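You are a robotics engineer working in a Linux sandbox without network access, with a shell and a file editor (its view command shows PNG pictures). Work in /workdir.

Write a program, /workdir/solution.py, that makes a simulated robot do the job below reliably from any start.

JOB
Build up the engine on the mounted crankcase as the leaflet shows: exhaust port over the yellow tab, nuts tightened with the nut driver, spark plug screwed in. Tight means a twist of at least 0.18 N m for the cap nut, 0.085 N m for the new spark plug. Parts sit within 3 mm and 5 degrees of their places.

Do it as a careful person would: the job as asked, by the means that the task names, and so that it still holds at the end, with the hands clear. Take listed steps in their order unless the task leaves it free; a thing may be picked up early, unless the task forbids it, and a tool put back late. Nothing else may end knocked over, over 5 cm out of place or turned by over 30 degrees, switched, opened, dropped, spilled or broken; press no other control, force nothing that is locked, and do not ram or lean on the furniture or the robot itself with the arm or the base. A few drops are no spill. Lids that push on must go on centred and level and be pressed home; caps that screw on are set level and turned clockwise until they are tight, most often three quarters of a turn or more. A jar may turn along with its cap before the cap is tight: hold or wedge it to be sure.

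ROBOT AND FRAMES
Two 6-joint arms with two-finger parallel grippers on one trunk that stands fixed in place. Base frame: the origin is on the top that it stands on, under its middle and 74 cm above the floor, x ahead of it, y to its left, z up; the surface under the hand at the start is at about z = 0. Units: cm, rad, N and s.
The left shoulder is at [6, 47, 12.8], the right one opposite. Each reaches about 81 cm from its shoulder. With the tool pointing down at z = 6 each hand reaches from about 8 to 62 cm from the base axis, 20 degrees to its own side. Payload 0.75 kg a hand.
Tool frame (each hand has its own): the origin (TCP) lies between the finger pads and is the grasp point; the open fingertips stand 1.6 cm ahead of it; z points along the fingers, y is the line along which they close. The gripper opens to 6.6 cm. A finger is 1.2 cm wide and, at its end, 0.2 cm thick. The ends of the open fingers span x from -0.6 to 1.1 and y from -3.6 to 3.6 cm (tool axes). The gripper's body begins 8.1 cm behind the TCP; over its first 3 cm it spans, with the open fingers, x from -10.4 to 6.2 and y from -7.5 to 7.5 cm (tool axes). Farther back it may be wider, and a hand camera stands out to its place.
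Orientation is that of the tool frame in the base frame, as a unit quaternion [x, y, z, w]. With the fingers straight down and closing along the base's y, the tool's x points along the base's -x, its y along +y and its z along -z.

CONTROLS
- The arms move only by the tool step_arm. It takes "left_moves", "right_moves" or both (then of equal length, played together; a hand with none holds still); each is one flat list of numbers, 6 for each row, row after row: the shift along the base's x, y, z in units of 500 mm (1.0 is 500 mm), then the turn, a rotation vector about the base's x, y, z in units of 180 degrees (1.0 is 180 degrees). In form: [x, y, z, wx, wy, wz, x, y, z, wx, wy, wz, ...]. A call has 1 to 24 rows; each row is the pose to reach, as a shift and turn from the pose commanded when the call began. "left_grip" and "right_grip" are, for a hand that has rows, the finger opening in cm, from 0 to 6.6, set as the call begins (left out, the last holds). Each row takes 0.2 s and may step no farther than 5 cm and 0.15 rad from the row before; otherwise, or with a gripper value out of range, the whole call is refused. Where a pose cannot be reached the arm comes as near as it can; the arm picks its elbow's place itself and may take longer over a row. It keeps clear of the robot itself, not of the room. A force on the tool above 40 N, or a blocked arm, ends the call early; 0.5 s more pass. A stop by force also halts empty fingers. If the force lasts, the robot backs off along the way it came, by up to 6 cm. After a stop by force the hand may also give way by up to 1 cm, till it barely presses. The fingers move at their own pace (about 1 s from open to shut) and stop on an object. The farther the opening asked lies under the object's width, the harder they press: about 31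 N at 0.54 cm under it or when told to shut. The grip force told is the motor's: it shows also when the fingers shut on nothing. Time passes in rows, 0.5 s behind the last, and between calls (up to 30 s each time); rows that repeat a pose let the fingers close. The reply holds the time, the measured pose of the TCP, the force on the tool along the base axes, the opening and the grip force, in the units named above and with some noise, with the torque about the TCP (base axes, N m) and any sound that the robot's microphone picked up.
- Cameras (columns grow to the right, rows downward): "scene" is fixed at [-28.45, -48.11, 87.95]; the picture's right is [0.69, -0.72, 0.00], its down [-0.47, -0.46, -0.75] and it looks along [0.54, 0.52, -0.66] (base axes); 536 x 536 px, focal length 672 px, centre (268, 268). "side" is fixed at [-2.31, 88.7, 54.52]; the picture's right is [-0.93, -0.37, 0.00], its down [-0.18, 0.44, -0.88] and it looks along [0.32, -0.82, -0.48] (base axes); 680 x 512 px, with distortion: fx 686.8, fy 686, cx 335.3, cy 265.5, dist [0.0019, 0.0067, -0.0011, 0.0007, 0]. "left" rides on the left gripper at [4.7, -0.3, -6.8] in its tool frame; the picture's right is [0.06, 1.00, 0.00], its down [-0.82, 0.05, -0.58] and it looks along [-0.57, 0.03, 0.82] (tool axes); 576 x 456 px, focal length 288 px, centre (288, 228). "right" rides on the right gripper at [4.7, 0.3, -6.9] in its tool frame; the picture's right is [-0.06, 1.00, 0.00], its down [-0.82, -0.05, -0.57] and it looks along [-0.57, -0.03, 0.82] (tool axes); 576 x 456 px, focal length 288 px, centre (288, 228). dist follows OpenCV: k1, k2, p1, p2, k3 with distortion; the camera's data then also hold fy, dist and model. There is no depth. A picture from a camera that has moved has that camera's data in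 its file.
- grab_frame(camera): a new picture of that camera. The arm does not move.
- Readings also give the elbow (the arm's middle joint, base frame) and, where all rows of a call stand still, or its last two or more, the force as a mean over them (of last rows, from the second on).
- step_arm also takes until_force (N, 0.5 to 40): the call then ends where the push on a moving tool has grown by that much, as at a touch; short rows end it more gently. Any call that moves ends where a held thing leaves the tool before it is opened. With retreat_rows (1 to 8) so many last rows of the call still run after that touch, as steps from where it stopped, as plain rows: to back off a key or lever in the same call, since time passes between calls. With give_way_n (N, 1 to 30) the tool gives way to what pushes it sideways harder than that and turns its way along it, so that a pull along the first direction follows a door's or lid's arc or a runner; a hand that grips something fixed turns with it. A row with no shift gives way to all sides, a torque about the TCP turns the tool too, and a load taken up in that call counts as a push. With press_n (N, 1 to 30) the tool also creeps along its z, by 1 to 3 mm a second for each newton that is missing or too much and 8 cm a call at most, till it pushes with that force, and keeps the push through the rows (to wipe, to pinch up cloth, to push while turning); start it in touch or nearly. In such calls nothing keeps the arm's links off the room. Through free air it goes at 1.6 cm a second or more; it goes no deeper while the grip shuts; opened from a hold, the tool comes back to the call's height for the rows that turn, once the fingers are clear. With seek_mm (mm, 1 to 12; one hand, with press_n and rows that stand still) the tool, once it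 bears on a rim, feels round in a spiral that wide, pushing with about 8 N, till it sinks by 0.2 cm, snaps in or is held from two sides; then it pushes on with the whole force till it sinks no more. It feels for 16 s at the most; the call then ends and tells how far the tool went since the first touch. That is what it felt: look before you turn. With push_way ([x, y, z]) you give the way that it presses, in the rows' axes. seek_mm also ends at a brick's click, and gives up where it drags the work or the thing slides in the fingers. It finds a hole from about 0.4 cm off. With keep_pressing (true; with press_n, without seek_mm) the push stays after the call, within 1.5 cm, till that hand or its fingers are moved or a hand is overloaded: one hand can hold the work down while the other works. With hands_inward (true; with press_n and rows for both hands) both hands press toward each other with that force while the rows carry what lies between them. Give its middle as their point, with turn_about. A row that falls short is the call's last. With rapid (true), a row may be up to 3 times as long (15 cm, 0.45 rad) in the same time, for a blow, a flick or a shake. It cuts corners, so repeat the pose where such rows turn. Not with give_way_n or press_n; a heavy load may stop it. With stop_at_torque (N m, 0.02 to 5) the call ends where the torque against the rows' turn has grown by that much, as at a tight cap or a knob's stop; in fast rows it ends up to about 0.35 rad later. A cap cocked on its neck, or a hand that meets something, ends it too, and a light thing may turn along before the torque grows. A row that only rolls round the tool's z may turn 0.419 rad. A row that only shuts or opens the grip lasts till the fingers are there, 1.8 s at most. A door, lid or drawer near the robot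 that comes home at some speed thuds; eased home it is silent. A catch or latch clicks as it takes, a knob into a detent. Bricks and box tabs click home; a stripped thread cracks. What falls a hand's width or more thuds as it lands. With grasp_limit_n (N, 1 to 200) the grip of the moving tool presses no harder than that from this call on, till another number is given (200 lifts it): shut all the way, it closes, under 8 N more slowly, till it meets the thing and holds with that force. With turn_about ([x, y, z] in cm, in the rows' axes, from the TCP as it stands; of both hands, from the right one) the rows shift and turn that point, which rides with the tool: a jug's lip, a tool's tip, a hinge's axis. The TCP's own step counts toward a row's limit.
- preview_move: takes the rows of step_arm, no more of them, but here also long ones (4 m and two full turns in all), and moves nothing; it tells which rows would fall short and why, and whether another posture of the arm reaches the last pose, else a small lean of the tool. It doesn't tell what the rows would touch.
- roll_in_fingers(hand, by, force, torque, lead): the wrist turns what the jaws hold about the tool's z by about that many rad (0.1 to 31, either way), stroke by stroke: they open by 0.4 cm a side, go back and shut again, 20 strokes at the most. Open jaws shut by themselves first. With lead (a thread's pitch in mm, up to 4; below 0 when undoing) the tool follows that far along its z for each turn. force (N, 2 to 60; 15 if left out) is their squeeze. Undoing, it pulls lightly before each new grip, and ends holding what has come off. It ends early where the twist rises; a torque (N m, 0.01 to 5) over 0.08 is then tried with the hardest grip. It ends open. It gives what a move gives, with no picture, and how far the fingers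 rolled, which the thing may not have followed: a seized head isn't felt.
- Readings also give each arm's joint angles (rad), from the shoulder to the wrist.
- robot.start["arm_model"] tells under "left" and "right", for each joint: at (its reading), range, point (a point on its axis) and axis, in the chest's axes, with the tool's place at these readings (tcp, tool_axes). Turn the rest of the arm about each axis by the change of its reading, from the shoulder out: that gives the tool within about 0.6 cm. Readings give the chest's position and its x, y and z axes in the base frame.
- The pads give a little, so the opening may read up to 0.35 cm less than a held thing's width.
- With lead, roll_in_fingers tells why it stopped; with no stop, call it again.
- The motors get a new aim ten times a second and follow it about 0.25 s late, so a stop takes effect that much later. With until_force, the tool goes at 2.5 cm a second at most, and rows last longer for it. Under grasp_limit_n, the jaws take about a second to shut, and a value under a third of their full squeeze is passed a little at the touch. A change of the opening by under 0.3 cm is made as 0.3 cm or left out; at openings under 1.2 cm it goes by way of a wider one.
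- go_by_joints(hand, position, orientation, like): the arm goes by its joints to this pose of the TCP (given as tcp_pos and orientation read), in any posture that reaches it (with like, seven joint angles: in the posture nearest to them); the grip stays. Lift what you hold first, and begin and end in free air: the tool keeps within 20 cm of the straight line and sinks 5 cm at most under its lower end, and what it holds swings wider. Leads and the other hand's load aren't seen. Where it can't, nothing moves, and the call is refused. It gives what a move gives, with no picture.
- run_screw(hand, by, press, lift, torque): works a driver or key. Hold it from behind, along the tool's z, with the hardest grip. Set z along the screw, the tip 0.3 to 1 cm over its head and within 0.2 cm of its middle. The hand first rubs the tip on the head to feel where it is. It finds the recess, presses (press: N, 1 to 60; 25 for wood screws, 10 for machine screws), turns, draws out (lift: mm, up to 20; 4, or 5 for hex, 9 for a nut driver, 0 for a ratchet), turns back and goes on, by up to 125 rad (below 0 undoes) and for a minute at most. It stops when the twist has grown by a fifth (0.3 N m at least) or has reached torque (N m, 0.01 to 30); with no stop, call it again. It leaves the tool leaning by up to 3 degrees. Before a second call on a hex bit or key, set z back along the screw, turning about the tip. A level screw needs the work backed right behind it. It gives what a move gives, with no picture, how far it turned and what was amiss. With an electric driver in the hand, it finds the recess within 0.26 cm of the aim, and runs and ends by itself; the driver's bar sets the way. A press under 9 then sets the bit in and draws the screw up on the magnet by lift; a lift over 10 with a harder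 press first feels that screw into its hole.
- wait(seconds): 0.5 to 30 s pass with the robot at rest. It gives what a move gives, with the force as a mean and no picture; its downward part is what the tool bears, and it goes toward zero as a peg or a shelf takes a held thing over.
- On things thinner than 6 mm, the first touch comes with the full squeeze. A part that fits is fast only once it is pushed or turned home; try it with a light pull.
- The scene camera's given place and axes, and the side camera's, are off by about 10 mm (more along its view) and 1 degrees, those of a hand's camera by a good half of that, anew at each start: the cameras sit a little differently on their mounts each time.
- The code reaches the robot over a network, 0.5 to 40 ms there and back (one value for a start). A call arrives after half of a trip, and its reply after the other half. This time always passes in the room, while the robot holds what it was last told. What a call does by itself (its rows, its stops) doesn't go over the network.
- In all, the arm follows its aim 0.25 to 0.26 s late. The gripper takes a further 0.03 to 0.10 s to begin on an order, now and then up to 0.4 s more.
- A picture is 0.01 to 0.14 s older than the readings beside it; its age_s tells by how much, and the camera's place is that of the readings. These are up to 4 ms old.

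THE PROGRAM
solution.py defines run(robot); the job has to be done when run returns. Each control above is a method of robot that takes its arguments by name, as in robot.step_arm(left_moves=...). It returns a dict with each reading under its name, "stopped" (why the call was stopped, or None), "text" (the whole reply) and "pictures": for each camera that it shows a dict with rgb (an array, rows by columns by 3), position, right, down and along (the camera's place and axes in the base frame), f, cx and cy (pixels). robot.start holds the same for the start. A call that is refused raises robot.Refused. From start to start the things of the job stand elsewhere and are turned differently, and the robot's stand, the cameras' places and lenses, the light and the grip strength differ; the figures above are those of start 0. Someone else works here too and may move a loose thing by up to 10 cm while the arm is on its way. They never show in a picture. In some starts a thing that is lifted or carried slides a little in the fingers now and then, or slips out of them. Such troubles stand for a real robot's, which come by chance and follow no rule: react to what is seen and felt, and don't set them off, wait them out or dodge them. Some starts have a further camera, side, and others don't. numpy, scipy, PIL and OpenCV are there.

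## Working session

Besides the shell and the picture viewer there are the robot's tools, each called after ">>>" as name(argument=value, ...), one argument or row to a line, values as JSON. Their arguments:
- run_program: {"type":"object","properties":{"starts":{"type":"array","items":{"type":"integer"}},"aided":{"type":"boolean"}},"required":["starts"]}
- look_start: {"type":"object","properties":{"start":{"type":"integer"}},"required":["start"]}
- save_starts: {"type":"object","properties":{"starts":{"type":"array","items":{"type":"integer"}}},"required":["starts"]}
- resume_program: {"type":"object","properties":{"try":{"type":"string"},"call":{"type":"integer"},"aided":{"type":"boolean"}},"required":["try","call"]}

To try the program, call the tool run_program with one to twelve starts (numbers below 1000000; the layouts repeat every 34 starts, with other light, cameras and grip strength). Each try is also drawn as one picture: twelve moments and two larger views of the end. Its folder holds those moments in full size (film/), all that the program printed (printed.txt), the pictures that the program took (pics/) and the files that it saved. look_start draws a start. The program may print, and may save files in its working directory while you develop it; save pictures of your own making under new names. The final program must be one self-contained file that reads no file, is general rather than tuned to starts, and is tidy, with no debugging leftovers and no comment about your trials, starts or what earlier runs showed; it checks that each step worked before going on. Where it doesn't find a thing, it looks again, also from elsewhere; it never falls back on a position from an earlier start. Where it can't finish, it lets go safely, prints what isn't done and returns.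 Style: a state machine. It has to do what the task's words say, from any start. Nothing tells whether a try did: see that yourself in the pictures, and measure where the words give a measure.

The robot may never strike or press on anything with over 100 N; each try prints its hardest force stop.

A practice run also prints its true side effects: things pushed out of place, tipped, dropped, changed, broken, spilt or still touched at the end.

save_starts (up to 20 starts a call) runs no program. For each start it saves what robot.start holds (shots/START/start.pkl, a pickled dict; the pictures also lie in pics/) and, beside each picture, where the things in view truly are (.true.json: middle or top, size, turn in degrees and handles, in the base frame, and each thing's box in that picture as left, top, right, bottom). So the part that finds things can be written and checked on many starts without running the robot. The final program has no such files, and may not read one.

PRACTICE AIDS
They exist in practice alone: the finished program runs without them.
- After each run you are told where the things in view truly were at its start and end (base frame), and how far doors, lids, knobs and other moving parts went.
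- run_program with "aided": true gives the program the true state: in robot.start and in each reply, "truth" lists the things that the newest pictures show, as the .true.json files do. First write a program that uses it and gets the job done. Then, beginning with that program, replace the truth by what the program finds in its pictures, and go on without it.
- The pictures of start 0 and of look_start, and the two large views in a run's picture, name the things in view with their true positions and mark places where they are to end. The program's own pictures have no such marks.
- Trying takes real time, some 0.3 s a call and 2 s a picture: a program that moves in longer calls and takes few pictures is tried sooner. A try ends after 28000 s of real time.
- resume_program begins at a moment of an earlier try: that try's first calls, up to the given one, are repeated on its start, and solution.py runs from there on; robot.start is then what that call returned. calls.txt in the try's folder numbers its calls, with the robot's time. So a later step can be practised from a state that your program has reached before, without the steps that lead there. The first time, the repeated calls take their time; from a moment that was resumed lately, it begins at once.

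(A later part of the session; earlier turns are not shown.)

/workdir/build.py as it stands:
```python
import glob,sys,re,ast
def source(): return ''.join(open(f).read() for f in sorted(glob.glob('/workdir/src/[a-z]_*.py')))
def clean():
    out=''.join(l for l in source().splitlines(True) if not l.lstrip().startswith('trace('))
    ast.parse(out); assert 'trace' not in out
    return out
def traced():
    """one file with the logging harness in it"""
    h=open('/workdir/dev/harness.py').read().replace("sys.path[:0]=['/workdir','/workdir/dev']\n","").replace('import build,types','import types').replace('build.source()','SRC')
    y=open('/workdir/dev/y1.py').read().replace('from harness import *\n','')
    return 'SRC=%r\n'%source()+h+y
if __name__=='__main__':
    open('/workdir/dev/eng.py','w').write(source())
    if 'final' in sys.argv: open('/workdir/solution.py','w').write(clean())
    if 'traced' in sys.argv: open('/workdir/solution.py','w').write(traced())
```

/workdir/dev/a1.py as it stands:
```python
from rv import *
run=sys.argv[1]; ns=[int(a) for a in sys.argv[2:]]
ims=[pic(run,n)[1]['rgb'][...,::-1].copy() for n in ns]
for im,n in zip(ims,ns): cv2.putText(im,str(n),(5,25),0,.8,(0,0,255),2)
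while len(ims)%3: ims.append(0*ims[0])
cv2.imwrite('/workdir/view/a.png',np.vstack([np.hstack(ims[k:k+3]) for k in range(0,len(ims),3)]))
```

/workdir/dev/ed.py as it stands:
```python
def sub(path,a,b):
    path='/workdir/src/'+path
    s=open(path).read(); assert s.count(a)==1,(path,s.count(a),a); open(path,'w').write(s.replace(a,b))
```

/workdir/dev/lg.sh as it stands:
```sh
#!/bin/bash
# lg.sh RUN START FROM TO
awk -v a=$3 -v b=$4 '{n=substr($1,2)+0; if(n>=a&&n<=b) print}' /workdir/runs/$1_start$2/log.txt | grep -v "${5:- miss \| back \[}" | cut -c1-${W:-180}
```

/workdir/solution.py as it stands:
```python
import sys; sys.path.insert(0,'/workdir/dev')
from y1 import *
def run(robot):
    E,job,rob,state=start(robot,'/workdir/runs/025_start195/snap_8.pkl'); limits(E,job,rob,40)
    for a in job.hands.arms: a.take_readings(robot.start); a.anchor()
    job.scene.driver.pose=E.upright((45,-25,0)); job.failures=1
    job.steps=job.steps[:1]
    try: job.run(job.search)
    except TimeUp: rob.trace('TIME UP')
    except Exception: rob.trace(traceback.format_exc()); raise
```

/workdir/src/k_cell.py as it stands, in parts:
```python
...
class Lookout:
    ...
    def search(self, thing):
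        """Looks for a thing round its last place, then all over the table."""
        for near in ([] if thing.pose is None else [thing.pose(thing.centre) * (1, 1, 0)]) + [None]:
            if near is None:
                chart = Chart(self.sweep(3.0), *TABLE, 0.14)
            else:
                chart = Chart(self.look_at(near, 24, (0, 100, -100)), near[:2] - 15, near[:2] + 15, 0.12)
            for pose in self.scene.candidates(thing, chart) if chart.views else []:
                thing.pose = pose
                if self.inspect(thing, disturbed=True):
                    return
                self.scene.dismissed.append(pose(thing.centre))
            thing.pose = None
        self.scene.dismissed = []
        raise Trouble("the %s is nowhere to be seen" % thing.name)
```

```bash
cd /workdir; W=170 dev/lg.sh 026 195 380 560 | grep -v "stroke\|anchor" | head -150
```

```text
[386 693s] == search tighten cap nut 1
[389 699s]    truth [45.4, -26.2, 1.3] [0.0, 2.6] yaw 171.0 tilt 90 mine [ 45.   -25.     6.85]
[391 703s]    truth [45.4, -26.2, 1.3] [0.0, 2.6] yaw 171.0 tilt 90 mine [ 45.   -25.     6.85]
[393 708s]    truth [45.4, -26.2, 1.3] [0.0, 2.6] yaw 171.0 tilt 90 mine [ 45.   -25.     6.85]
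[393 708s] located peg board 1.161 0.925
[393 708s] located driver stand 1.056 0.893
[393 708s] located nut driver 1.023 0.646
[395 711s]    truth [45.4, -26.2, 1.3] [0.0, 2.6] yaw 171.0 tilt 90 mine [ 45.37 -25.9    1.38]
[397 715s]    truth [45.4, -26.2, 1.3] [0.0, 2.6] yaw 171.0 tilt 90 mine [ 45.37 -25.9    1.38]
[397 715s] leaning 0.652 [ 45.39 -25.96   1.41] 89.859
[397 715s] confirm nut driver 0.639 513.514 tint 1.0 [ 0.  0. -0.] [ 0.05  0.27 -0.03]
[397 715s] == decide tighten cap nut 1
[397 715s] off seat [ 16.77 -24.22 -15.94] [ 85.29 -29.68  17.15]
[397 715s] == take tighten cap nut 1
[397 715s] == shove tighten cap nut 1
[397 715s] shove 7.259 right [ 49.01 -23.87   2.08] [-0.3  -0.17 -0.94] [-3.9  -2.25  0.  ]
[406 738s] == find tighten cap nut 1
[408 740s]    truth [42.7, -27.6, 1.3] [0.0, 2.6] yaw -174.0 tilt 90 mine [ 42.02 -28.02   1.4 ]
[410 744s]    truth [42.7, -27.6, 1.3] [0.0, 2.6] yaw -174.0 tilt 90 mine [ 42.02 -28.02   1.4 ]
[410 744s] leaning 0.29 [ 42.16 -27.85   2.3 ] 75.255
[410 744s] confirm nut driver 0.165 134.743 tint 1.0 [0.49 0.15 0.12] [-0.48  0.14 -0.03]
[410 744s] == search tighten cap nut 1
[413 755s]    look
[415 758s]    look
[417 760s]    look
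[419 763s]    look
[421 766s]    look
[423 770s]    look
[425 772s]    look
[427 773s]    look
[431 783s]    look
[433 785s]    look
[435 788s]    look
[437 790s]    look
[439 793s]    look
[441 797s]    look
[443 800s]    look
[445 801s]    look
[447 807s] located peg board 1.187 0.92
[447 807s] located gasket rest 1.173 0.9
[447 807s] located driver stand 1.199 0.967
[447 807s] located nut driver 1.133 0.744
[449 820s]    truth [42.7, -27.6, 1.3] [0.0, 2.6] yaw -174.0 tilt 90 mine [ 42.77 -27.3    1.35]
[451 824s]    truth [42.7, -27.6, 1.3] [0.0, 2.6] yaw -174.0 tilt 90 mine [ 42.77 -27.3    1.35]
[451 824s] leaning 0.745 [ 42.72 -27.31   1.4 ] 89.843
[451 824s] confirm nut driver 0.744 600.621 tint 1.0 [ 0. -0. -0.] [-0.  0. -0.]
[451 824s] == decide tighten cap nut 1
[451 824s] off seat [ 12.31 -25.54 -15.95] [ 85.64  28.85 -18.56]
[451 824s] == take tighten cap nut 1
[451 824s] plan right 6.219 2.98 1.6 tilts 45.162 45.0 False
[455 838s]    truth [42.7, -27.6, 1.3] [0.0, 2.6] yaw -174.0 tilt 90 mine [ 42.72 -27.31   1.4 ]
[455 838s] confirm nut driver 0.85 222.644 tint 1.0 [0.05 0.   0.04] [ 0.13 -0.25  0.05]
[459 844s] gripped 2.91 2.98 [0.   0.14 0.12] [-2.6 -1.   4.6]
[461 845s]    truth [42.7, -27.6, 2.9] [1.6, 4.2] yaw -174.0 tilt 90 mine [ 42.69 -27.35   3.  ]
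[461 845s] in hand [ 0.   -0.01  0.01] [-0.26  0.04  0.27] 0.896 221.387 2.91
[461 845s] == put tighten cap nut 1
[461 845s] carry 3.61
[464 850s]   > step_arm {} | stopped in row 4 (right hand): the held thing left the tool; the commanded pose is now the measured one | stopped in row 4 (right hand): the 
[464 850s] TROUBLE the right arm was stopped on its way
[464 850s] == recover tighten cap nut 1
[468 855s] == find tighten cap nut 1
[471 861s]    truth [15.6, -11.1, 1.3] [-0.6, 3.3] yaw -143.0 tilt 90 mine [ 15.   -12.     1.29]
[473 865s]    truth [15.6, -11.1, 1.3] [-0.6, 3.3] yaw -143.0 tilt 90 mine [ 15.   -12.     1.29]
[473 865s] leaning 0.715 [ 15.5  -11.01   1.33] 90.074
[473 865s] confirm nut driver 0.715 569.882 tint 1.0 [0. 0. 0.] [-0.01  0.01 -0.  ]
[473 865s] == decide tighten cap nut 1
[473 865s] off seat [-18.24 -10.6  -15.99] [74.92 50.07  5.36]
[473 865s] == take tighten cap nut 1
[473 865s] plan right 4.78 2.98 1.6 tilts 30.074 60.0 True
[477 876s]    truth [15.6, -11.1, 1.3] [-0.6, 3.3] yaw -143.0 tilt 90 mine [ 15.5  -11.02   1.33]
[477 876s] confirm nut driver 0.852 339.288 tint 1.0 [-0.   -0.   -0.03] [-0.06 -0.38 -0.06]
[482 882s] gripped 2.91 2.98 [-0.02 -0.04  0.16] [ 0.7 -2.3  8. ]
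[484 883s]    truth [15.6, -11.1, 3.0] [1.0, 5.0] yaw -143.0 tilt 90 mine [ 15.46 -11.05   3.05]
[484 883s] in hand [-0.02  0.02  0.  ] [-0.28  0.03  0.01] 0.861 246.14 2.91
[484 883s] == put tighten cap nut 1
[484 883s] carry 2.323
[488 891s]    truth [29.7, 4.8, 27.5] [20.6, 34.4] yaw -30.0 tilt 0 mine [29.52  4.99 27.39]
[488 891s] in hand [-0.    0.    0.02] [-0.03 -0.06 -0.03] 0.848 240.891 2.88
[488 891s] head [0. 0. 0.] 0.0 0.0 0.0
[488 891s] nut [0. 0. 0.] 0.0 0.0 0.0
[497 900s] probe [ 0.09 -0.04  0.6 ] asked 0.77 [0.9 0.4 3.4]
[500 906s] probe [-0.01 -0.02 -0.03] asked 0.3 [6.8 5.7 6.8]
[501 908s] probe [ 0.01 -0.04 -0.02] asked 0.0 [-4.  -4.6 -3.4]
[502 908s]    truth [29.8, 4.9, 24.2] [17.3, 31.2] yaw -30.0 tilt 1 mine [29.53  5.03 24.16]
[502 908s] in hand [ 0.02 -0.02 -0.04] [ 0.03  0.52 -0.09] 0.868 247.283 2.91
[502 908s] stands in [ 0.05 -0.06 -0.01] [-0.76 -0.83  0.2 ]
[502 908s] released [ 0.05 -0.06 -0.01]
[505 912s]    truth [29.8, 4.9, 24.2] [17.3, 31.1] yaw -31.0 tilt 0 mine [29.6   5.04 24.18]
[505 912s] confirm nut driver 0.779 93.499 tint 0.0 [-0.02 -0.01  0.05] [ 0.09 -0.12 -0.31]
[505 912s] == decide tighten cap nut 1
[505 912s] off seat [-0.02 -0.01  0.05] [ 0.09 -0.12 -0.15]
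[505 912s] == screw tighten cap nut 1
[509 923s]    truth [29.8, 4.9, 24.2] [17.3, 31.1] yaw -31.0 tilt 0 mine [29.57  5.02 24.23]
[509 923s] confirm nut driver 0.976 226.534 tint 1.0 [-0.03 -0.02 -0.01] [-0.37  0.01  0.21]
[509 923s] standing [-0.06 -0.04  0.69] 0.298 left 320.0 0.0
[530 1014s]   > step_arm {'grasp_limit_n': 12, 'stop_at_torque': 0.108, 'rapid': True, 'left_grip': 0.0} | stopped in row 6 (left hand): the torque grew by the amount ask
[535 1019s] tighten 2.0 lag 0.134 M 0.04 2.52 [  5.7 -11.1  13.7]
[536 1020s] tighten 4.0 lag -0.24 M 0.0 2.52 [-4.5  7.6 -0.1]
[537 1021s] tighten 6.0 lag -0.215 M 0.07 2.52 [-5.4  6.4  0.6]
[538 1022s] tighten 8.0 lag 0.632 M 0.21 2.52 [-1.2  1.8  5. ]
[539 1022s] tighten 10.0 lag 0.777 M 0.23 2.52 [-1.   1.7  4.3]
[540 1023s] tighten 12.0 lag 1.001 M 0.27 2.52 [-9.  12.7 -1.1]
[541 1024s] tighten 14.0 lag 0.887 M 0.32 2.52 [ 2.7 -7.6 13. ]
[542 1025s] tighten 16.0 lag 1.111 M 0.29 2.52 [-6.2 10.7 -2. ]
[543 1026s] tighten 18.0 lag 1.213 M 0.34 2.52 [-6.6 13.3 -1.8]
[544 1027s] tight after 2128.356
[548 1033s]    truth [29.8, 4.8, 23.6] [16.7, 30.5] yaw 2.0 tilt 0 mine [29.6   5.04 23.5 ]
[548 1033s] confirm nut driver 0.952 260.0 tint 1.0 [-0.01  0.    0.09] [-0.13 -0.02  0.5 ]
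[548 1033s] == decide tighten cap nut 1
[548 1033s] off seat [-0.01  0.   -0.59] [ -0.12  -0.05 -27.79]
[548 1033s] == advance tighten cap nut 1
[548 1033s] SNAP 14 call 548 real 409
[548 1033s] == finish []
[549 1037s] == report []
```

```bash
cd /workdir/dev && cat > e3.py <<'EOF'
from ed import sub
sub('k_cell.py','[thing.pose(thing.centre) * (1, 1, 0)]) + [None]','[np.r_[thing.pose(thing.centre)[:2], 0.5]]) + [None]')
EOF
python3 e3.py && cd .. && python3 build.py traced && cd dev && (timeout 400 python3 fake.py 0 1 | tail -5 & timeout 400 python3 fake.py 3 4 | tail -5; wait)
```

```text
   port on table True 2
   port on engine False 1
   port on engine True 2
   The engine is built.
016_start11 sim 928 calls 412 cpu 48
   port on table True 2
   port on engine False 1
   port on engine True 2
   The engine is built.
016_start2 sim 1009 calls 439 cpu 56
```

>>> run_program(
  starts=[212,219,220,221,223,224,225,226,227,230,232,237],
)

```text
start 212: the program ran to its end; ended at 918 s after 508 calls; force stops 1, the hardest at 40 N; side effects: none; picture: runs/027_start212/film.png
truly, at the start (base frame, cm): green base gasket middle [23.3, 29.8, 1.6], turned -75.0 degrees; finned cylinder barrel middle [0.6, 15.2, 2.7], turned -65.0 degrees; copper head gasket middle [25.8, 20.6, 1.6], turned -75.0 degrees; cylinder head middle [13.9, 28.0, 1.3], turned -91.0 degrees; cap nut middle [34.2, -4.9, 0.7], turned 64.0 degrees; cap nut middle [25.8, 1.6, 0.7], turned 72.0 degrees; cap nut middle [26.8, -23.3, 0.7], turned -80.0 degrees; cap nut middle [15.8, -28.4, 0.7], turned 93.0 degrees; new spark plug middle [30.8, 8.7, 1.0], turned -33.0 degrees; teal nut driver middle [28.1, -37.9, 8.5], turned -99.0 degrees; gasket rest middle [24.6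, 25.2, 0.8], turned -75.0 degrees; nut driver stand middle [28.1, -37.9, 2.0], turned -99.0 degrees; engine leaflet middle [49.6, 5.8, 13.3], turned -83.0 degrees; peg board middle [20.7, -21.9, 1.0], turned -81.0 degrees
truly, at the end (base frame, cm): green base gasket middle [17.1, 7.0, 9.9], turned -180.0 degrees; finned cylinder barrel middle [16.5, 7.0, 12.6], turned -90.0 degrees; copper head gasket middle [17.1, 7.0, 15.4], turned 90.0 degrees; cylinder head middle [17.0, 7.0, 16.8], turned -90.0 degrees; cap nut middle [19.2, 9.1, 18.1], turned 31.0 degrees; cap nut middle [14.8, 9.2, 18.1], turned -165.0 degrees; cap nut middle [14.8, 4.8, 17.4], turned -34.0 degrees; cap nut middle [19.1, 4.9, 18.1], turned -135.0 degrees; new spark plug middle [30.8, 8.7, 1.0], turned -33.0 degrees; nut driver stand middle [28.0, -37.9, 2.0], turned -99.0 degrees; teal nut driver middle [17.7, 45.3, 1.3], turned -10.0 degrees; gasket rest middle [24.6, 25.2, 0.8], turned -75.0 degrees; peg board middle [20.9, -21.6, 1.0], turned -81.0 degrees
Done: fit the base gasket.
Done: fit the barrel.
Done: fit the head gasket.
Done: fit the head.
Done: start cap nut 1.
Done: start cap nut 2.
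Done: start cap nut 3.
Trouble: the right hand met something on its way down.
Done: start cap nut 4.
Done: tighten cap nut 1.
Trouble: the left arm was stopped on its way.
Trouble: no hand can take or push the nut driver as it lies.
Trouble: no hand can take or push the nut driver as it lies.
Trouble: no hand can take or push the nut driver as it lies.
Trouble: no hand can take or push the nut driver as it lies.
Not done: tighten cap nut 2; tighten cap nut 3; tighten cap nut 4; put the driver back; screw in the spark plug.

start 219: the program ran to its end; ended at 1357 s after 666 calls; force stops 0; side effects: none; picture: runs/027_start219/film.png
truly, at the start (base frame, cm): green base gasket middle [42.5, 27.6, 1.6], turned -79.0 degrees; finned cylinder barrel middle [13.9, 3.5, 2.7], turned 167.0 degrees; copper head gasket middle [44.3, 18.1, 1.6], turned -79.0 degrees; cylinder head middle [18.7, 20.6, 1.3], turned 15.0 degrees; cap nut middle [46.2, -25.9, 0.7], turned -47.0 degrees; cap nut middle [39.9, 3.3, 0.7], turned 92.0 degrees; cap nut middle [23.4, -21.9, 0.7], turned 9.0 degrees; cap nut middle [23.2, -11.8, 0.7], turned 49.0 degrees; new spark plug middle [43.9, -9.6, 1.0], turned 0.0 degrees; gasket rest middle [43.4, 22.8, 0.8], turned -79.0 degrees; peg board middle [36.0, -35.0, 1.0], turned -90.0 degrees; engine leaflet middle [65.6, -8.5, 13.3], turned -95.0 degrees
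truly, at the end (base frame, cm): green base gasket middle [32.0, -8.0, 9.9], turned -90.0 degrees; finned cylinder barrel middle [31.4, -8.0, 12.6], turned -90.0 degrees; copper head gasket middle [32.1, -7.9, 15.4], turned -90.0 degrees; cylinder head middle [32.0, -8.0, 16.8], turned 91.0 degrees; cap nut middle [29.9, -10.1, 17.4], turned -68.0 degrees; cap nut middle [34.2, -5.8, 17.4], turned 145.0 degrees; cap nut middle [29.9, -5.8, 17.4], turned -131.0 degrees; cap nut middle [34.2, -10.1, 17.4], turned -158.0 degrees; new spark plug middle [32.0, -8.0, 19.8], turned 56.0 degrees; teal nut driver middle [30.0, -53.8, 8.5], turned -44.0 degrees; nut driver stand middle [30.0, -53.8, 2.0], turned -103.0 degrees; peg board middle [36.0, -35.0, 1.0], turned -90.0 degrees; gasket rest middle [43.4, 22.8, 0.8], turned -79.0 degrees
Done: fit the base gasket.
Done: fit the barrel.
Done: fit the head gasket.
Done: fit the head.
Done: start cap nut 1.
Done: start cap nut 2.
Done: start cap nut 3.
Done: start cap nut 4.
Done: tighten cap nut 1.
Done: tighten cap nut 2.
Done: tighten cap nut 3.
Done: tighten cap nut 4.
Done: put the driver back.
Done: screw in the spark plug.
The engine is built.

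start 220: the program ran to its end; ended at 1480 s after 770 calls; force stops 0; side effects: none; picture: runs/027_start220/film.png
truly, at the start (base frame, cm): green base gasket middle [32.1, 22.2, 1.6], turned -95.0 degrees; finned cylinder barrel middle [11.1, -8.0, 2.7], turned -85.0 degrees; copper head gasket middle [31.2, 12.7, 1.6], turned -95.0 degrees; cylinder head middle [14.1, 31.3, 1.3], turned 13.0 degrees; cap nut middle [14.1, -29.3, 0.7], turned -46.0 degrees; cap nut middle [31.5, 4.3, 0.7], turned 52.0 degrees; cap nut middle [34.1, -8.1, 0.7], turned 124.0 degrees; cap nut middle [17.8, -37.1, 0.7], turned 129.0 degrees; new spark plug middle [34.8, -19.6, 1.0], turned -28.0 degrees; gasket rest middle [31.6, 17.5, 0.8], turned -95.0 degrees; peg board middle [26.0, -30.0, 1.0], turned -90.0 degrees; teal nut driver middle [38.1, -43.6, 8.5], turned -63.0 degrees; engine leaflet middle [54.6, 2.8, 13.3], turned -96.0 degrees; nut driver stand middle [38.1, -43.6, 2.0], turned -63.0 degrees
truly, at the end (base frame, cm): green base gasket middle [22.1, -3.0, 9.9], turned -90.0 degrees; finned cylinder barrel middle [21.5, -3.0, 12.6], turned -90.0 degrees; copper head gasket middle [22.0, -3.0, 15.4], turned 0.0 degrees; cylinder head middle [22.0, -3.0, 16.8], turned -89.0 degrees; cap nut middle [24.2, -5.1, 17.4], turned 61.0 degrees; cap nut middle [19.9, -0.8, 17.4], turned -87.0 degrees; cap nut middle [19.9, -5.1, 17.4], turned -5.0 degrees; cap nut middle [24.2, -0.8, 17.4], turned -39.0 degrees; new spark plug middle [22.0, -3.0, 19.8], turned -97.0 degrees; teal nut driver middle [38.0, -43.6, 8.5], turned -63.0 degrees; nut driver stand middle [38.0, -43.7, 2.0], turned -63.0 degrees; peg board middle [26.0, -30.0,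 1.0], turned -90.0 degrees
Done: fit the base gasket.
Done: fit the barrel.
Done: fit the head gasket.
Done: fit the head.
Done: start cap nut 1.
Done: start cap nut 2.
Done: start cap nut 3.
Done: start cap nut 4.
Done: tighten cap nut 1.
Done: tighten cap nut 2.
Done: tighten cap nut 3.
Done: tighten cap nut 4.
Done: put the driver back.
Trouble: the right arm was stopped on its way.
Trouble: the right arm was stopped on its way.
Done: screw in the spark plug.
The engine is built.

start 221: the program ran to its end; ended at 1438 s after 717 calls; force stops 0; side effects: none; picture: runs/027_start221/film.png
truly, at the start (base frame, cm): green base gasket middle [47.1, 28.6, 1.6], turned -107.0 degrees; finned cylinder barrel middle [20.2, 0.5, 2.7], turned -14.0 degrees; copper head gasket middle [44.4, 19.4, 1.6], turned -107.0 degrees; cylinder head middle [31.1, 21.6, 1.3], turned 175.0 degrees; cap nut middle [40.3, -20.6, 0.7], turned -16.0 degrees; cap nut middle [23.7, -22.9, 0.7], turned -7.0 degrees; cap nut middle [19.9, -8.7, 0.7], turned 56.0 degrees; cap nut middle [48.7, -23.2, 0.7], turned 103.0 degrees; new spark plug middle [50.5, -15.0, 1.0], turned -177.0 degrees; gasket rest middle [45.8, 24.0, 0.8], turned -107.0 degrees; peg board middle [36.0, -35.0, 1.0], turned -90.0 degrees; engine leaflet middle [65.5, -10.5, 13.3], turned -89.0 degrees
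truly, at the end (base frame, cm): green base gasket middle [32.0, -8.0, 9.9], turned -90.0 degrees; finned cylinder barrel middle [31.5, -8.0, 12.6], turned -90.0 degrees; copper head gasket middle [32.0, -8.0, 15.4], turned -90.0 degrees; cylinder head middle [32.0, -8.0, 16.8], turned 180.0 degrees; cap nut middle [29.8, -10.2, 17.4], turned 8.0 degrees; cap nut middle [29.8, -5.8, 17.4], turned -163.0 degrees; cap nut middle [34.2, -10.2, 17.4], turned -160.0 degrees; cap nut middle [34.2, -5.8, 17.4], turned 155.0 degrees; new spark plug middle [32.0, -8.0, 19.8], turned 25.0 degrees; teal nut driver middle [26.9, -52.2, 8.5], turned -123.0 degrees; nut driver stand middle [26.9, -52.3, 2.0], turned -63.0 degrees; peg board middle [36.0, -35.0, 1.0], turned -90.0 degrees; gasket rest middle [45.9, 24.0, 0.8], turned -106.0 degrees
Done: fit the base gasket.
Done: fit the barrel.
Done: fit the head gasket.
Done: fit the head.
Done: start cap nut 1.
Done: start cap nut 2.
Done: start cap nut 3.
Done: start cap nut 4.
Done: tighten cap nut 1.
Done: tighten cap nut 2.
Done: tighten cap nut 3.
Done: tighten cap nut 4.
Done: put the driver back.
Done: screw in the spark plug.
The engine is built.

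start 223: the program ran to its end; ended at 1658 s after 770 calls; force stops 0; side effects: none; picture: runs/027_start223/film.png
truly, at the start (base frame, cm): green base gasket middle [40.8, 23.4, 1.6], turned -94.0 degrees; finned cylinder barrel middle [30.3, 13.4, 2.7], turned -17.0 degrees; copper head gasket middle [40.1, 13.8, 1.6], turned -94.0 degrees; cylinder head middle [26.0, 27.7, 1.3], turned -17.0 degrees; cap nut middle [44.9, -41.8, 0.7], turned 162.0 degrees; cap nut middle [46.9, -17.8, 0.7], turned -141.0 degrees; cap nut middle [46.4, -14.6, 0.7], turned -118.0 degrees; cap nut middle [30.1, -14.7, 0.7], turned -89.0 degrees; new spark plug middle [40.7, -15.9, 1.0], turned 54.0 degrees; gasket rest middle [40.5, 18.6, 0.8], turned -94.0 degrees; peg board middle [41.7, -32.7, 1.0], turned -80.0 degrees; teal nut driver middle [28.8, -45.8, 8.5], turned -95.0 degrees; nut driver stand middle [28.8, -45.8, 2.0], turned -95.0 degrees; engine leaflet middle [64.4, -2.6, 13.3], turned -94.0 degrees
truly, at the end (base frame, cm): green base gasket middle [32.0, -3.0, 9.9], turned 90.0 degrees; finned cylinder barrel middle [31.4, -3.0, 12.6], turned -91.0 degrees; copper head gasket middle [32.1, -2.9, 15.4], turned -91.0 degrees; cylinder head middle [32.0, -3.0, 16.8], turned 179.0 degrees; cap nut middle [29.9, -5.1, 17.4], turned -50.0 degrees; cap nut middle [29.9, -0.8, 17.4], turned -42.0 degrees; cap nut middle [34.2, -0.8, 17.4], turned 19.0 degrees; cap nut middle [34.2, -5.1, 17.4], turned 18.0 degrees; new spark plug middle [32.0, -3.0, 19.8], turned 16.0 degrees; teal nut driver middle [28.7, -45.8, 8.5], turned 145.0 degrees; nut driver stand middle [28.6, -45.8, 2.0], turned -95.0 degrees; peg board middle [41.7,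 -32.7, 1.0], turned -80.0 degrees
Done: fit the base gasket.
Done: fit the barrel.
Done: fit the head gasket.
Done: fit the head.
Done: start cap nut 1.
Done: start cap nut 2.
Trouble: the right arm was stopped on its way.
Done: start cap nut 3.
Done: start cap nut 4.
Done: tighten cap nut 1.
Done: tighten cap nut 2.
Done: tighten cap nut 3.
Done: tighten cap nut 4.
Done: put the driver back.
Done: screw in the spark plug.
The engine is built.

start 224: the program ran to its end; ended at 1081 s after 580 calls; force stops 0; side effects: none; picture: runs/027_start224/film.png
truly, at the start (base frame, cm): green base gasket middle [35.6, 44.6, 1.6], turned -102.0 degrees; finned cylinder barrel middle [30.1, 19.6, 2.7], turned 179.0 degrees; copper head gasket middle [33.5, 35.2, 1.6], turned -102.0 degrees; cylinder head middle [20.7, 20.0, 1.3], turned -105.0 degrees; cap nut middle [18.6, -10.5, 0.7], turned 101.0 degrees; cap nut middle [16.8, 2.8, 0.7], turned 53.0 degrees; cap nut middle [40.2, -18.4, 0.7], turned -180.0 degrees; cap nut middle [29.3, -25.2, 2.3], turned -29.0 degrees; new spark plug middle [23.8, -7.7, 1.0], turned 132.0 degrees; teal nut driver middle [34.1, -38.3, 8.5], turned -77.0 degrees; nut driver stand middle [34.1, -38.3, 2.0], turned -77.0 degrees; gasket rest middle [34.5, 39.9, 0.8], turned -102.0 degrees; peg board middle [31.8, -22.3, 1.0], turned -115.0 degrees
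truly, at the end (base frame, cm): green base gasket middle [27.0, 7.0, 9.9], turned 90.0 degrees; finned cylinder barrel middle [26.4, 7.0, 12.7], turned -90.0 degrees; copper head gasket middle [33.5, 35.2, 1.6], turned -102.0 degrees; cylinder head middle [20.7, 20.0, 1.3], turned -105.0 degrees; cap nut middle [18.6, -10.5, 0.7], turned 101.0 degrees; cap nut middle [16.8, 2.8, 0.7], turned 53.0 degrees; cap nut middle [40.2, -18.4, 0.7], turned -180.0 degrees; cap nut middle [29.3, -25.2, 2.3], turned -29.0 degrees; new spark plug middle [23.8, -7.7, 1.0], turned 132.0 degrees; teal nut driver middle [34.1, -38.3, 8.5], turned -77.0 degrees; nut driver stand middle [34.1, -38.3, 2.0], turned -77.0 degrees; gasket rest middle [34.5, 39.9, 0.8], turned -102.0 degrees; peg board middle [31.8, -22.3, 1.0], turned -115.0 degrees
Done: fit the base gasket.
Trouble: the barrel is nowhere to be seen.
Trouble: the barrel is nowhere to be seen.
Trouble: the barrel is nowhere to be seen.
Trouble: the barrel is nowhere to be seen.
Trouble: the barrel is nowhere to be seen.
Trouble: the barrel is nowhere to be seen.
Trouble: the barrel is nowhere to be seen.
Trouble: the barrel is nowhere to be seen.
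Trouble: the barrel is nowhere to be seen.
Not done: fit the barrel; fit the head gasket; fit the head; start cap nut 1; start cap nut 2; start cap nut 3; start cap nut 4; tighten cap nut 1; tighten cap nut 2; tighten cap nut 3; tighten cap nut 4; put the driver back; screw in the spark plug.

start 225: the program ran to its end; ended at 1512 s after 743 calls; force stops 0; side effects: none; picture: runs/027_start225/film.png
truly, at the start (base frame, cm): green base gasket middle [22.1, 22.8, 1.6], turned -54.0 degrees; finned cylinder barrel middle [12.4, -1.4, 2.7], turned 72.0 degrees; copper head gasket middle [27.7, 15.1, 1.6], turned -54.0 degrees; cylinder head middle [3.3, 30.7, 1.3], turned -98.0 degrees; cap nut middle [39.6, -2.6, 0.7], turned 31.0 degrees; cap nut middle [33.9, -29.5, 2.3], turned 179.0 degrees; cap nut middle [35.4, 0.1, 0.7], turned 52.0 degrees; cap nut middle [16.9, -19.9, 0.7], turned 62.0 degrees; new spark plug middle [17.1, -10.0, 1.0], turned 177.0 degrees; gasket rest middle [24.9, 19.0, 0.8], turned -54.0 degrees; peg board middle [30.4, -28.0, 1.0], turned -94.0 degrees; engine leaflet middle [56.9, 4.9, 13.3], turned -92.0 degrees; teal nut driver middle [34.5, -44.4, 8.5], turned -74.0 degrees
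truly, at the end (base frame, cm): green base gasket middle [22.0, 2.0, 9.9], turned -180.0 degrees; finned cylinder barrel middle [21.5, 2.0, 12.6], turned -91.0 degrees; copper head gasket middle [22.0, 2.0, 15.4], turned 179.0 degrees; cylinder head middle [22.0, 2.0, 16.8], turned 179.0 degrees; cap nut middle [19.9, -0.1, 17.4], turned 129.0 degrees; cap nut middle [19.8, 4.2, 17.4], turned -164.0 degrees; cap nut middle [24.1, 4.2, 17.4], turned -43.0 degrees; cap nut middle [24.2, -0.1, 17.4], turned 36.0 degrees; new spark plug middle [22.0, 2.0, 19.8], turned 13.0 degrees; teal nut driver middle [34.2, -44.7, 8.5], turned 107.0 degrees; nut driver stand middle [34.2, -44.7, 2.0], turned -73.0 degrees; peg board middle [30.4, -28.0, 1.0], turned -94.0 degrees; gasket rest middle [24.9, 19.0, 0.8], turned -54.0 degrees
Done: fit the base gasket.
Done: fit the barrel.
Done: fit the head gasket.
Done: fit the head.
Done: start cap nut 1.
Done: start cap nut 2.
Done: start cap nut 3.
Done: start cap nut 4.
Done: tighten cap nut 1.
Done: tighten cap nut 2.
Done: tighten cap nut 3.
Done: tighten cap nut 4.
Done: put the driver back.
Done: screw in the spark plug.
The engine is built.

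start 226: the program ran to its end; ended at 1464 s after 734 calls; force stops 0; side effects: none; picture: runs/027_start226/film.png
truly, at the start (base frame, cm): green base gasket middle [34.6, 23.0, 1.6], turned -82.0 degrees; finned cylinder barrel middle [11.6, 0.2, 2.7], turned 84.0 degrees; copper head gasket middle [36.1, 13.5, 1.6], turned -82.0 degrees; cylinder head middle [12.8, 11.3, 1.3], turned 47.0 degrees; cap nut middle [12.8, -13.6, 0.7], turned 76.0 degrees; cap nut middle [32.9, -35.7, 0.7], turned -24.0 degrees; cap nut middle [15.4, -7.4, 0.7], turned 7.0 degrees; cap nut middle [39.6, -4.5, 0.7], turned 136.0 degrees; new spark plug middle [14.9, -18.8, 1.0], turned 115.0 degrees; gasket rest middle [35.3, 18.2, 0.8], turned -82.0 degrees; peg board middle [26.0, -30.0, 1.0], turned -90.0 degrees; engine leaflet middle [53.7, 5.7, 13.3], turned -87.0 degrees; teal nut driver middle [35.7, -48.3, 8.5], turned -119.0 degrees; nut driver stand middle [35.7, -48.3, 2.0], turned -119.0 degrees
truly, at the end (base frame, cm): green base gasket middle [22.1, -3.0, 9.9], turned 90.0 degrees; finned cylinder barrel middle [21.5, -3.0, 12.6], turned -90.0 degrees; copper head gasket middle [22.1, -3.1, 15.4], turned 90.0 degrees; cylinder head middle [22.0, -3.0, 16.8], turned 89.0 degrees; cap nut middle [24.2, -5.2, 17.4], turned -117.0 degrees; cap nut middle [24.2, -0.8, 17.4], turned -84.0 degrees; cap nut middle [19.8, -0.8, 17.4], turned -119.0 degrees; cap nut middle [19.8, -5.2, 17.4], turned 8.0 degrees; new spark plug middle [22.0, -3.0, 19.8], turned 42.0 degrees; teal nut driver middle [35.6, -48.4, 8.5], turned -28.0 degrees; nut driver stand middle [35.7, -48.4, 2.0], turned -119.0 degrees; peg board middle [26.0, -30.0,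 1.0], turned -90.0 degrees; gasket rest middle [35.3, 18.2, 0.8], turned -82.0 degrees
Done: fit the base gasket.
Done: fit the barrel.
Done: fit the head gasket.
Done: fit the head.
Done: start cap nut 1.
Done: start cap nut 2.
Done: start cap nut 3.
Done: start cap nut 4.
Done: tighten cap nut 1.
Done: tighten cap nut 2.
Done: tighten cap nut 3.
Done: tighten cap nut 4.
Done: put the driver back.
Done: screw in the spark plug.
The engine is built.

start 227: the program ran to its end; ended at 1791 s after 816 calls; force stops 0; side effects: none; picture: runs/027_start227/film.png
truly, at the start (base frame, cm): green base gasket middle [40.8, 23.0, 1.6], turned -107.0 degrees; finned cylinder barrel middle [24.3, 20.3, 2.7], turned 92.0 degrees; copper head gasket middle [38.0, 13.8, 1.6], turned -107.0 degrees; cylinder head middle [16.0, 33.3, 1.3], turned 33.0 degrees; cap nut middle [24.1, -4.0, 0.7], turned -92.0 degrees; cap nut middle [25.8, -24.9, 2.3], turned 18.0 degrees; cap nut middle [30.7, -9.1, 0.7], turned 68.0 degrees; cap nut middle [37.6, -6.0, 0.7], turned 66.0 degrees; new spark plug middle [44.3, -34.4, 1.0], turned 23.0 degrees; peg board middle [25.6, -23.3, 1.0], turned -126.0 degrees; gasket rest middle [39.4, 18.4, 0.8], turned -107.0 degrees; teal nut driver middle [29.7, -40.7, 8.5], turned -112.0 degrees; engine leaflet middle [61.5, -9.9, 13.3], turned -96.0 degrees; nut driver stand middle [29.7, -40.7, 2.0], turned -112.0 degrees
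truly, at the end (base frame, cm): green base gasket middle [32.1, 2.0, 9.9], turned -90.0 degrees; finned cylinder barrel middle [31.5, 2.0, 12.6], turned -90.0 degrees; copper head gasket middle [31.9, 2.0, 15.4], turned 0.0 degrees; cylinder head middle [32.1, 2.1, 16.8], turned -180.0 degrees; cap nut middle [29.8, 4.2, 17.4], turned 51.0 degrees; cap nut middle [29.8, -0.1, 17.4], turned -141.0 degrees; cap nut middle [34.2, -0.1, 17.4], turned -41.0 degrees; cap nut middle [34.1, 4.2, 17.4], turned -25.0 degrees; new spark plug middle [32.1, 2.1, 19.8], turned 149.0 degrees; teal nut driver middle [29.7, -40.6, 8.5], turned -81.0 degrees; nut driver stand middle [29.7, -40.7, 2.0], turned -112.0 degrees; peg board middle [25.6, -23.3, 1.0], turned -126.0 degrees
Done: fit the base gasket.
Done: fit the barrel.
Done: fit the head gasket.
Done: fit the head.
Done: start cap nut 1.
Done: start cap nut 2.
Done: start cap nut 3.
Done: start cap nut 4.
Done: tighten cap nut 1.
Done: tighten cap nut 2.
Done: tighten cap nut 3.
Done: tighten cap nut 4.
Done: put the driver back.
Done: screw in the spark plug.
The engine is built.

start 230: the program ran to its end; ended at 1507 s after 806 calls; force stops 0; side effects: none; picture: runs/027_start230/film.png
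truly, at the start (base frame, cm): green base gasket middle [36.2, 21.5, 1.6], turned -53.0 degrees; finned cylinder barrel middle [53.0, 22.9, 2.7], turned -12.0 degrees; copper head gasket middle [42.0, 13.8, 1.6], turned -53.0 degrees; cylinder head middle [14.7, 10.9, 1.3], turned -146.0 degrees; cap nut middle [24.0, -7.6, 0.7], turned -26.0 degrees; cap nut middle [46.7, -30.6, 2.3], turned -159.0 degrees; cap nut middle [28.1, -31.1, 0.7], turned -90.0 degrees; cap nut middle [49.5, -6.5, 0.7], turned -173.0 degrees; new spark plug middle [30.3, -16.4, 1.2], turned 174.0 degrees; gasket rest middle [39.1, 17.6, 0.8], turned -53.0 degrees; peg board middle [41.7, -24.9, 1.0], turned -78.0 degrees
truly, at the end (base frame, cm): green base gasket middle [32.0, -8.0, 9.9], turned 90.0 degrees; finned cylinder barrel middle [31.4, -8.0, 12.6], turned -90.0 degrees; copper head gasket middle [32.0, -8.1, 15.4], turned 0.0 degrees; cylinder head middle [32.0, -8.0, 16.8], turned -179.0 degrees; cap nut middle [34.2, -10.2, 17.4], turned 141.0 degrees; cap nut middle [29.8, -5.8, 17.4], turned 140.0 degrees; cap nut middle [34.2, -5.8, 17.4], turned -126.0 degrees; cap nut middle [29.8, -10.2, 17.4], turned 100.0 degrees; new spark plug middle [32.0, -8.0, 19.8], turned 18.0 degrees; teal nut driver middle [51.8, -51.0, 8.5], turned -151.0 degrees; nut driver stand middle [51.8, -51.0, 2.0], turned -121.0 degrees; peg board middle [41.7, -24.9, 1.0], turned -78.0 degrees
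Trouble: the right hand was stopped on its way up.
Done: fit the base gasket.
Done: fit the barrel.
Done: fit the head gasket.
Done: fit the head.
Done: start cap nut 1.
Done: start cap nut 2.
Done: start cap nut 3.
Done: start cap nut 4.
Done: tighten cap nut 1.
Done: tighten cap nut 2.
Done: tighten cap nut 3.
Done: tighten cap nut 4.
Done: put the driver back.
Done: screw in the spark plug.
The engine is built.

start 232: the program ran to its end; ended at 1590 s after 820 calls; force stops 0; side effects: none; picture: runs/027_start232/film.png
truly, at the start (base frame, cm): green base gasket middle [33.0, 19.1, 1.6], turned -64.0 degrees; finned cylinder barrel middle [17.1, 29.0, 2.7], turned 68.0 degrees; copper head gasket middle [37.2, 10.5, 1.6], turned -64.0 degrees; cylinder head middle [10.4, 3.0, 1.3], turned 130.0 degrees; cap nut middle [30.4, -15.9, 0.7], turned 141.0 degrees; cap nut middle [14.9, -9.4, 0.7], turned -147.0 degrees; cap nut middle [31.3, -25.1, 0.7], turned -66.0 degrees; cap nut middle [39.7, -30.8, 0.7], turned 17.0 degrees; new spark plug middle [39.1, -20.3, 1.0], turned -171.0 degrees; peg board middle [24.8, -20.8, 1.0], turned -85.0 degrees; gasket rest middle [35.1, 14.8, 0.8], turned -64.0 degrees; engine leaflet middle [54.1, 8.2, 13.3], turned -90.0 degrees; teal nut driver middle [41.7, -45.3, 8.5], turned -72.0 degrees; nut driver stand middle [41.7, -45.3, 2.0], turned -72.0 degrees
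truly, at the end (base frame, cm): green base gasket middle [27.0, -2.9, 9.9], turned 0.0 degrees; finned cylinder barrel middle [26.5, -3.0, 12.6], turned -90.0 degrees; copper head gasket middle [27.0, -3.0, 15.4], turned 0.0 degrees; cylinder head middle [27.0, -3.0, 16.8], turned -90.0 degrees; cap nut middle [24.8, -5.2, 17.4], turned 6.0 degrees; cap nut middle [29.2, -5.2, 17.4], turned 2.0 degrees; cap nut middle [29.2, -0.8, 17.4], turned -97.0 degrees; cap nut middle [24.8, -0.8, 17.4], turned 75.0 degrees; new spark plug middle [27.0, -3.0, 19.8], turned -163.0 degrees; teal nut driver middle [41.7, -45.2, 8.5], turned 48.0 degrees; nut driver stand middle [41.6, -45.2, 2.0], turned -73.0 degrees; peg board middle [24.8, -20.8, 1.0], turned -85.0 degrees
Trouble: the left arm was stopped on its way.
Done: fit the base gasket.
Done: fit the barrel.
Done: fit the head gasket.
Done: fit the head.
Done: start cap nut 1.
Done: start cap nut 2.
Done: start cap nut 3.
Done: start cap nut 4.
Done: tighten cap nut 1.
Done: tighten cap nut 2.
Done: tighten cap nut 3.
Done: tighten cap nut 4.
Done: put the driver back.
Trouble: the right arm was stopped on its way.
Done: screw in the spark plug.
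The engine is built.

start 237: the program ran to its end; ended at 1441 s after 695 calls; force stops 0; side effects: none; picture: runs/027_start237/film.png
truly, at the start (base frame, cm): green base gasket middle [27.5, 36.8, 1.6], turned -99.0 degrees; finned cylinder barrel middle [32.0, 7.3, 2.7], turned 83.0 degrees; copper head gasket middle [26.1, 27.3, 1.6], turned -99.0 degrees; cylinder head middle [15.7, 17.4, 1.3], turned -145.0 degrees; cap nut middle [35.5, -28.8, 2.3], turned -20.0 degrees; cap nut middle [19.4, -31.0, 0.7], turned 162.0 degrees; cap nut middle [43.7, -26.7, 0.7], turned -78.0 degrees; cap nut middle [33.9, -10.0, 0.7], turned -137.0 degrees; new spark plug middle [21.6, -23.8, 1.0], turned -47.0 degrees; teal nut driver middle [43.4, -36.1, 8.5], turned -102.0 degrees; peg board middle [32.1, -31.1, 1.0], turned -94.0 degrees; nut driver stand middle [43.4, -36.1, 2.0], turned -102.0 degrees; engine leaflet middle [56.7, 2.1, 13.3], turned -105.0 degrees; gasket rest middle [26.8, 32.1, 0.8], turned -99.0 degrees
truly, at the end (base frame, cm): green base gasket middle [26.9, -3.0, 9.9], turned -90.0 degrees; finned cylinder barrel middle [26.4, -3.0, 12.6], turned -90.0 degrees; copper head gasket middle [27.0, -3.1, 15.4], turned 0.0 degrees; cylinder head middle [27.0, -3.0, 16.8], turned -91.0 degrees; cap nut middle [29.2, -5.1, 17.4], turned 49.0 degrees; cap nut middle [29.2, -0.8, 17.4], turned -115.0 degrees; cap nut middle [24.9, -5.1, 17.4], turned -52.0 degrees; cap nut middle [24.9, -0.8, 17.4], turned 68.0 degrees; new spark plug middle [27.0, -3.0, 19.8], turned 35.0 degrees; teal nut driver middle [43.4, -36.2, 8.5], turned -12.0 degrees; nut driver stand middle [43.4, -36.1, 2.0], turned -102.0 degrees;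 peg board middle [32.1, -31.1, 1.0], turned -94.0 degrees; gasket rest middle [26.8, 32.1, 0.8], turned -99.0 degrees
Done: fit the base gasket.
Done: fit the barrel.
Done: fit the head gasket.
Done: fit the head.
Done: start cap nut 1.
Done: start cap nut 2.
Done: start cap nut 3.
Done: start cap nut 4.
Done: tighten cap nut 1.
Done: tighten cap nut 2.
Done: tighten cap nut 3.
Done: tighten cap nut 4.
Done: put the driver back.
Done: screw in the spark plug.
The engine is built.
```

```bash
cd /workdir; W=170 dev/lg.sh 027 224 100 260 | grep -v "   look\|anchor" | head -90
```

```text
[104 220s] probe [-0.06 -0.12  7.56] asked 7.15 [ 0.5  2.8 10.8]
[105 220s] in hand [-0.    0.   -0.03] [ 0.46 -0.45  0.22] 0.622 133.766 5.83
[106 222s] carry 2.104
[108 223s] in hand [-0.    0.    0.02] [-0.36 -0.29 -0.07] 0.679 145.945 5.83
[115 230s] probe [0.06 0.06 7.22] asked 7.15 [ 1.2 -0.7  5. ]
[116 230s] in hand [ 0.    0.   -0.03] [ 0.16  0.59 -0.05] 0.576 123.918 5.83
[117 232s] probe [-0.   -0.06  6.1 ] asked 6.0 [ 1.  -1.   4.6]
[118 233s] probe [-0.07 -0.    4.63] asked 4.7 [-3.3  4.  -0.3]
[119 235s] probe [0.01 0.03 3.42] asked 3.4 [-0.1 -0.1  4.5]
[120 236s] probe [0.01 0.03 2.16] asked 2.1 [ 1.1 -1.7  4. ]
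[121 237s] probe [-0.11 -0.05  0.91] asked 0.722 [ 1.4 -1.5  4.4]
[123 239s] released [-0.09 -0.1   0.81]
[126 244s] confirm base gasket 0.498 117.502 tint 0.818 [ 0.01 -0.01  0.22] [ 0.07 -0.35 -0.98]
[126 244s] == decide fit the base gasket
[126 244s] off seat [ 0.01 -0.01  0.22] [ 0.07 -0.35 -0.98]
[126 244s] == advance fit the base gasket
[126 244s] SNAP 1 call 126 real 607
[126 244s] == find fit the barrel
[130 252s] confirm barrel 0.907 212.296 tint 0.692 [ 0.1   0.25 -0.08] [-0.1   0.29  0.17]
[130 252s] port -90.419 []
[132 254s] port -90.419 [0.57]
[132 254s] == decide fit the barrel
[132 254s] off seat [ 2.98 12.01 -9.96] [ -0.27   0.42 -90.81]
[132 254s] == take fit the barrel
[132 254s] plan left 0.175 6.0 0.0 tilts 15.176 15.269 True
[136 262s] confirm barrel 0.977 228.646 tint 0.0 [-0.04  0.02 -0.01] [-0.03 -0.07  0.11]
[142 269s] gripped 5.95 6.0 [-0.   -0.01  0.08] [2.4 1.1 9.4]
[144 270s] in hand [ 0.01 -0.02  0.  ] [0.18 0.07 0.29] 0.785 157.741 5.95
[144 270s] == put fit the barrel
[144 270s] carry 0.071
[150 284s] in hand [0.02 0.   0.01] [ 0.02  0.28 -0.39] 0.475 95.913 5.95
[156 290s] probe [-0.03  0.03  6.91] asked 7.0 [  4.  -10.9   1.9]
[157 290s] in hand [-0.01 -0.01 -0.  ] [ 0.13 -0.22  0.11] 0.533 107.718 5.95
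[158 292s] probe [ 0.06 -0.08  6.06] asked 5.85 [ 4.6 -8.4  1. ]
[159 294s] probe [-0.06  0.03  4.59] asked 4.55 [ 3.3 -7.  -1.2]
[160 295s] probe [-0.01 -0.07  3.12] asked 3.25 [-0.2 -1.   1.4]
[161 296s] probe [0.   0.04 2.05] asked 1.95 [ 1.3 -4.6  1.1]
[162 298s] probe [-0.05  0.02  0.64] asked 0.65 [ 0.2 -2.6  3. ]
[163 299s] probe [-0.07  0.02 -0.06] asked -0.15 [-0.7 -1.6  9.3]
[163 299s] released [-0.07  0.02 -0.06]
[165 303s] == find fit the barrel
[168 308s] confirm barrel 0.628 146.982 tint 0.66 [ 0.02  0.01 -0.03] [-0.01 -0.01  0.13]
[168 308s] == search fit the barrel
[180 326s] located barrel 0.42 0.162
[187 339s] leaning 0.177 [22.69 11.6   9.43] 25.984
[187 339s] confirm barrel 0.159 74.22 tint 1.0 [-0.32 -0.01  0.05] [-0.06  0.06  2.72]
[225 400s] located peg board 1.194 0.903
[225 400s] located gasket rest 1.16 0.883
[225 400s] located driver stand 1.178 0.891
[225 400s] located barrel 0.583 0.246
[229 421s] leaning 0.33 [33.05 34.52  1.91] 22.874
[229 421s] confirm barrel 0.184 86.335 tint 0.74 [ 0.24  0.09 -0.06] [ 0.04  0.02 -2.32]
[229 421s] TROUBLE the barrel is nowhere to be seen
[229 421s] == recover fit the barrel
[231 423s] == find fit the barrel
[231 423s] == search fit the barrel
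```

```bash
cd /workdir && W=190 dev/lg.sh 027 212 400 520 | grep -v "stroke\|anchor\|\] tighten" | head -90
```

```text
[409 732s] tight after 2126.099
[413 738s]    look
[413 738s] confirm nut driver 0.849 298.728 tint 1.0 [-0.02 -0.03  0.11] [0.08 0.06 0.86]
[413 738s] == decide tighten cap nut 1
[413 738s] off seat [-0.02 -0.03 -0.57] [  0.06   0.07 -25.58]
[413 738s] == advance tighten cap nut 1
[413 738s] SNAP 9 call 413 real 1288
[413 738s] == decide tighten cap nut 2
[413 738s] off seat [-4.31 -4.29 -0.69] [ 0.    0.   -5.12]
[413 738s] == take tighten cap nut 2
[413 738s] plan left 0.288 2.58 0.0 tilts 15.0 15.0 True
[417 745s]    look
[417 745s] confirm nut driver 0.939 307.094 tint 1.0 [ 0.03 -0.03  0.06] [ 0.06 -0.06 -0.09]
[420 752s] gripped 2.52 2.58 [ 0.06 -0.04 -0.05] [  2.1 -10.7   2.1]
[422 754s]    look
[422 754s] in hand [ 0.04  0.03 -0.  ] [-0.24 -0.13  0.01] 0.868 226.5 2.52
[422 754s] == put tighten cap nut 2
[422 754s] carry 0.187
[424 756s]   > step_arm {} | stopped in row 1 (left hand): the held thing left the tool; the commanded pose is now the measured one | heard: thud stops so far: 1, the hardest at 40 N stopped
[424 756s] TROUBLE the left arm was stopped on its way
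[424 756s] == recover tighten cap nut 2
[428 760s] == find tighten cap nut 2
[430 762s]    look
[432 765s]    look
[432 765s] leaning 0.406 [16.75  9.05 23.37] 18.129
[432 765s] confirm nut driver 0.293 238.675 tint -0.099 [-0.31 -0.25  0.1 ] [-1.71  0.47 -2.24]
[432 765s] == search tighten cap nut 2
[435 770s]    look
[437 772s]    look
[442 785s]    look
[442 785s] located nut driver 0.269 0.273
[444 791s]    look
[446 792s]    look
[446 792s] leaning 0.158 [24.62 14.98  0.61] 94.353
[446 792s] confirm nut driver 0.117 92.764 tint 0.069 [0.36 0.41 0.05] [-0.46  0.11 -7.7 ]
[449 801s]    look
[451 804s]    look
[453 806s]    look
[455 808s]    look
[457 812s]    look
[459 815s]    look
[461 818s]    look
[463 819s]    look
[467 829s]    look
[469 831s]    look
[471 833s]    look
[473 836s]    look
[475 839s]    look
[477 843s]    look
[479 845s]    look
[481 847s]    look
[483 853s] located peg board 1.171 0.9
[483 853s] located gasket rest 1.221 0.932
[483 853s] located driver stand 1.207 0.959
[483 853s] located nut driver 1.272 0.887
[485 868s]    look
[487 870s]    look
[487 870s] leaning 0.913 [17.37 45.33  1.35] 90.029
[487 870s] confirm nut driver 0.91 777.641 tint 1.0 [ 0. -0.  0.] [-0.02 -0.02  0.  ]
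[487 870s] == decide tighten cap nut 2
[487 870s] off seat [ -2.6   29.4  -15.98] [-84.29  32.95  17.16]
[487 870s] == take tighten cap nut 2
[487 870s] == shove tighten cap nut 2
[487 870s] TROUBLE no hand can take or push the nut driver as it lies
[487 870s] == recover tighten cap nut 2
[489 879s] == find tighten cap nut 2
[491 881s]    look
[493 883s]    look
[493 883s] leaning 0.908 [17.37 45.33  1.36] 90.117
[493 883s] confirm nut driver 0.907 775.861 tint 1.0 [-0. -0.  0.] [-0.    0.02 -0.  ]
[493 883s] == decide tighten cap nut 2
[493 883s] off seat [ -2.6   29.4  -15.96] [-84.39  32.88  17.09]
[493 883s] == take tighten cap nut 2
[493 883s] == shove tighten cap nut 2
[493 883s] TROUBLE no hand can take or push the nut driver as it lies
[493 883s] == recover tighten cap nut 2
[495 891s] == find tighten cap nut 2
[497 893s]    look
[499 895s]    look
[499 895s] leaning 0.906 [17.36 45.37  1.31] 89.804
[499 895s] confirm nut driver 0.906 769.153 tint 1.0 [ 0. -0.  0.] [-0.02 -0.04  0.  ]
[499 895s] == decide tighten cap nut 2
[499 895s] off seat [ -2.62  29.44 -16.04] [-83.97  33.14  17.34]
[499 895s] == take tighten cap nut 2
[499 895s] == shove tighten cap nut 2
[499 895s] TROUBLE no hand can take or push the nut driver as it lies
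[499 895s] == recover tighten cap nut 2
[501 902s] == find tighten cap nut 2
[503 904s]    look
[505 906s]    look
```

```bash
cd /workdir/dev && python3 a1.py 027_start224 130 150 168 && cp ../view/a.png ../view/b.png && python3 a1.py 027_start212 422 485 487; W=200 ../dev/lg.sh 027 212 424 425; grep -n "^42[2-5]" ../runs/027_start212/calls.txt | cut -c1-400
```

```text
[424 756s]   > step_arm {} | stopped in row 1 (left hand): the held thing left the tool; the commanded pose is now the measured one | heard: thud stops so far: 1, the hardest at 40 N stopped in row 1 
[424 756s] TROUBLE the left arm was stopped on its way
[424 756s] == recover tighten cap nut 2
[424 756s]    anchor [18.74  9.69 32.61]
[425 756s]    anchor [ 30.12 -50.05  32.06]
422:422 753.5 s grab_frame
423:423 755.0 s step_arm
424:424 755.8 s step_arm
425:425 756.5 s go_by_joints
```

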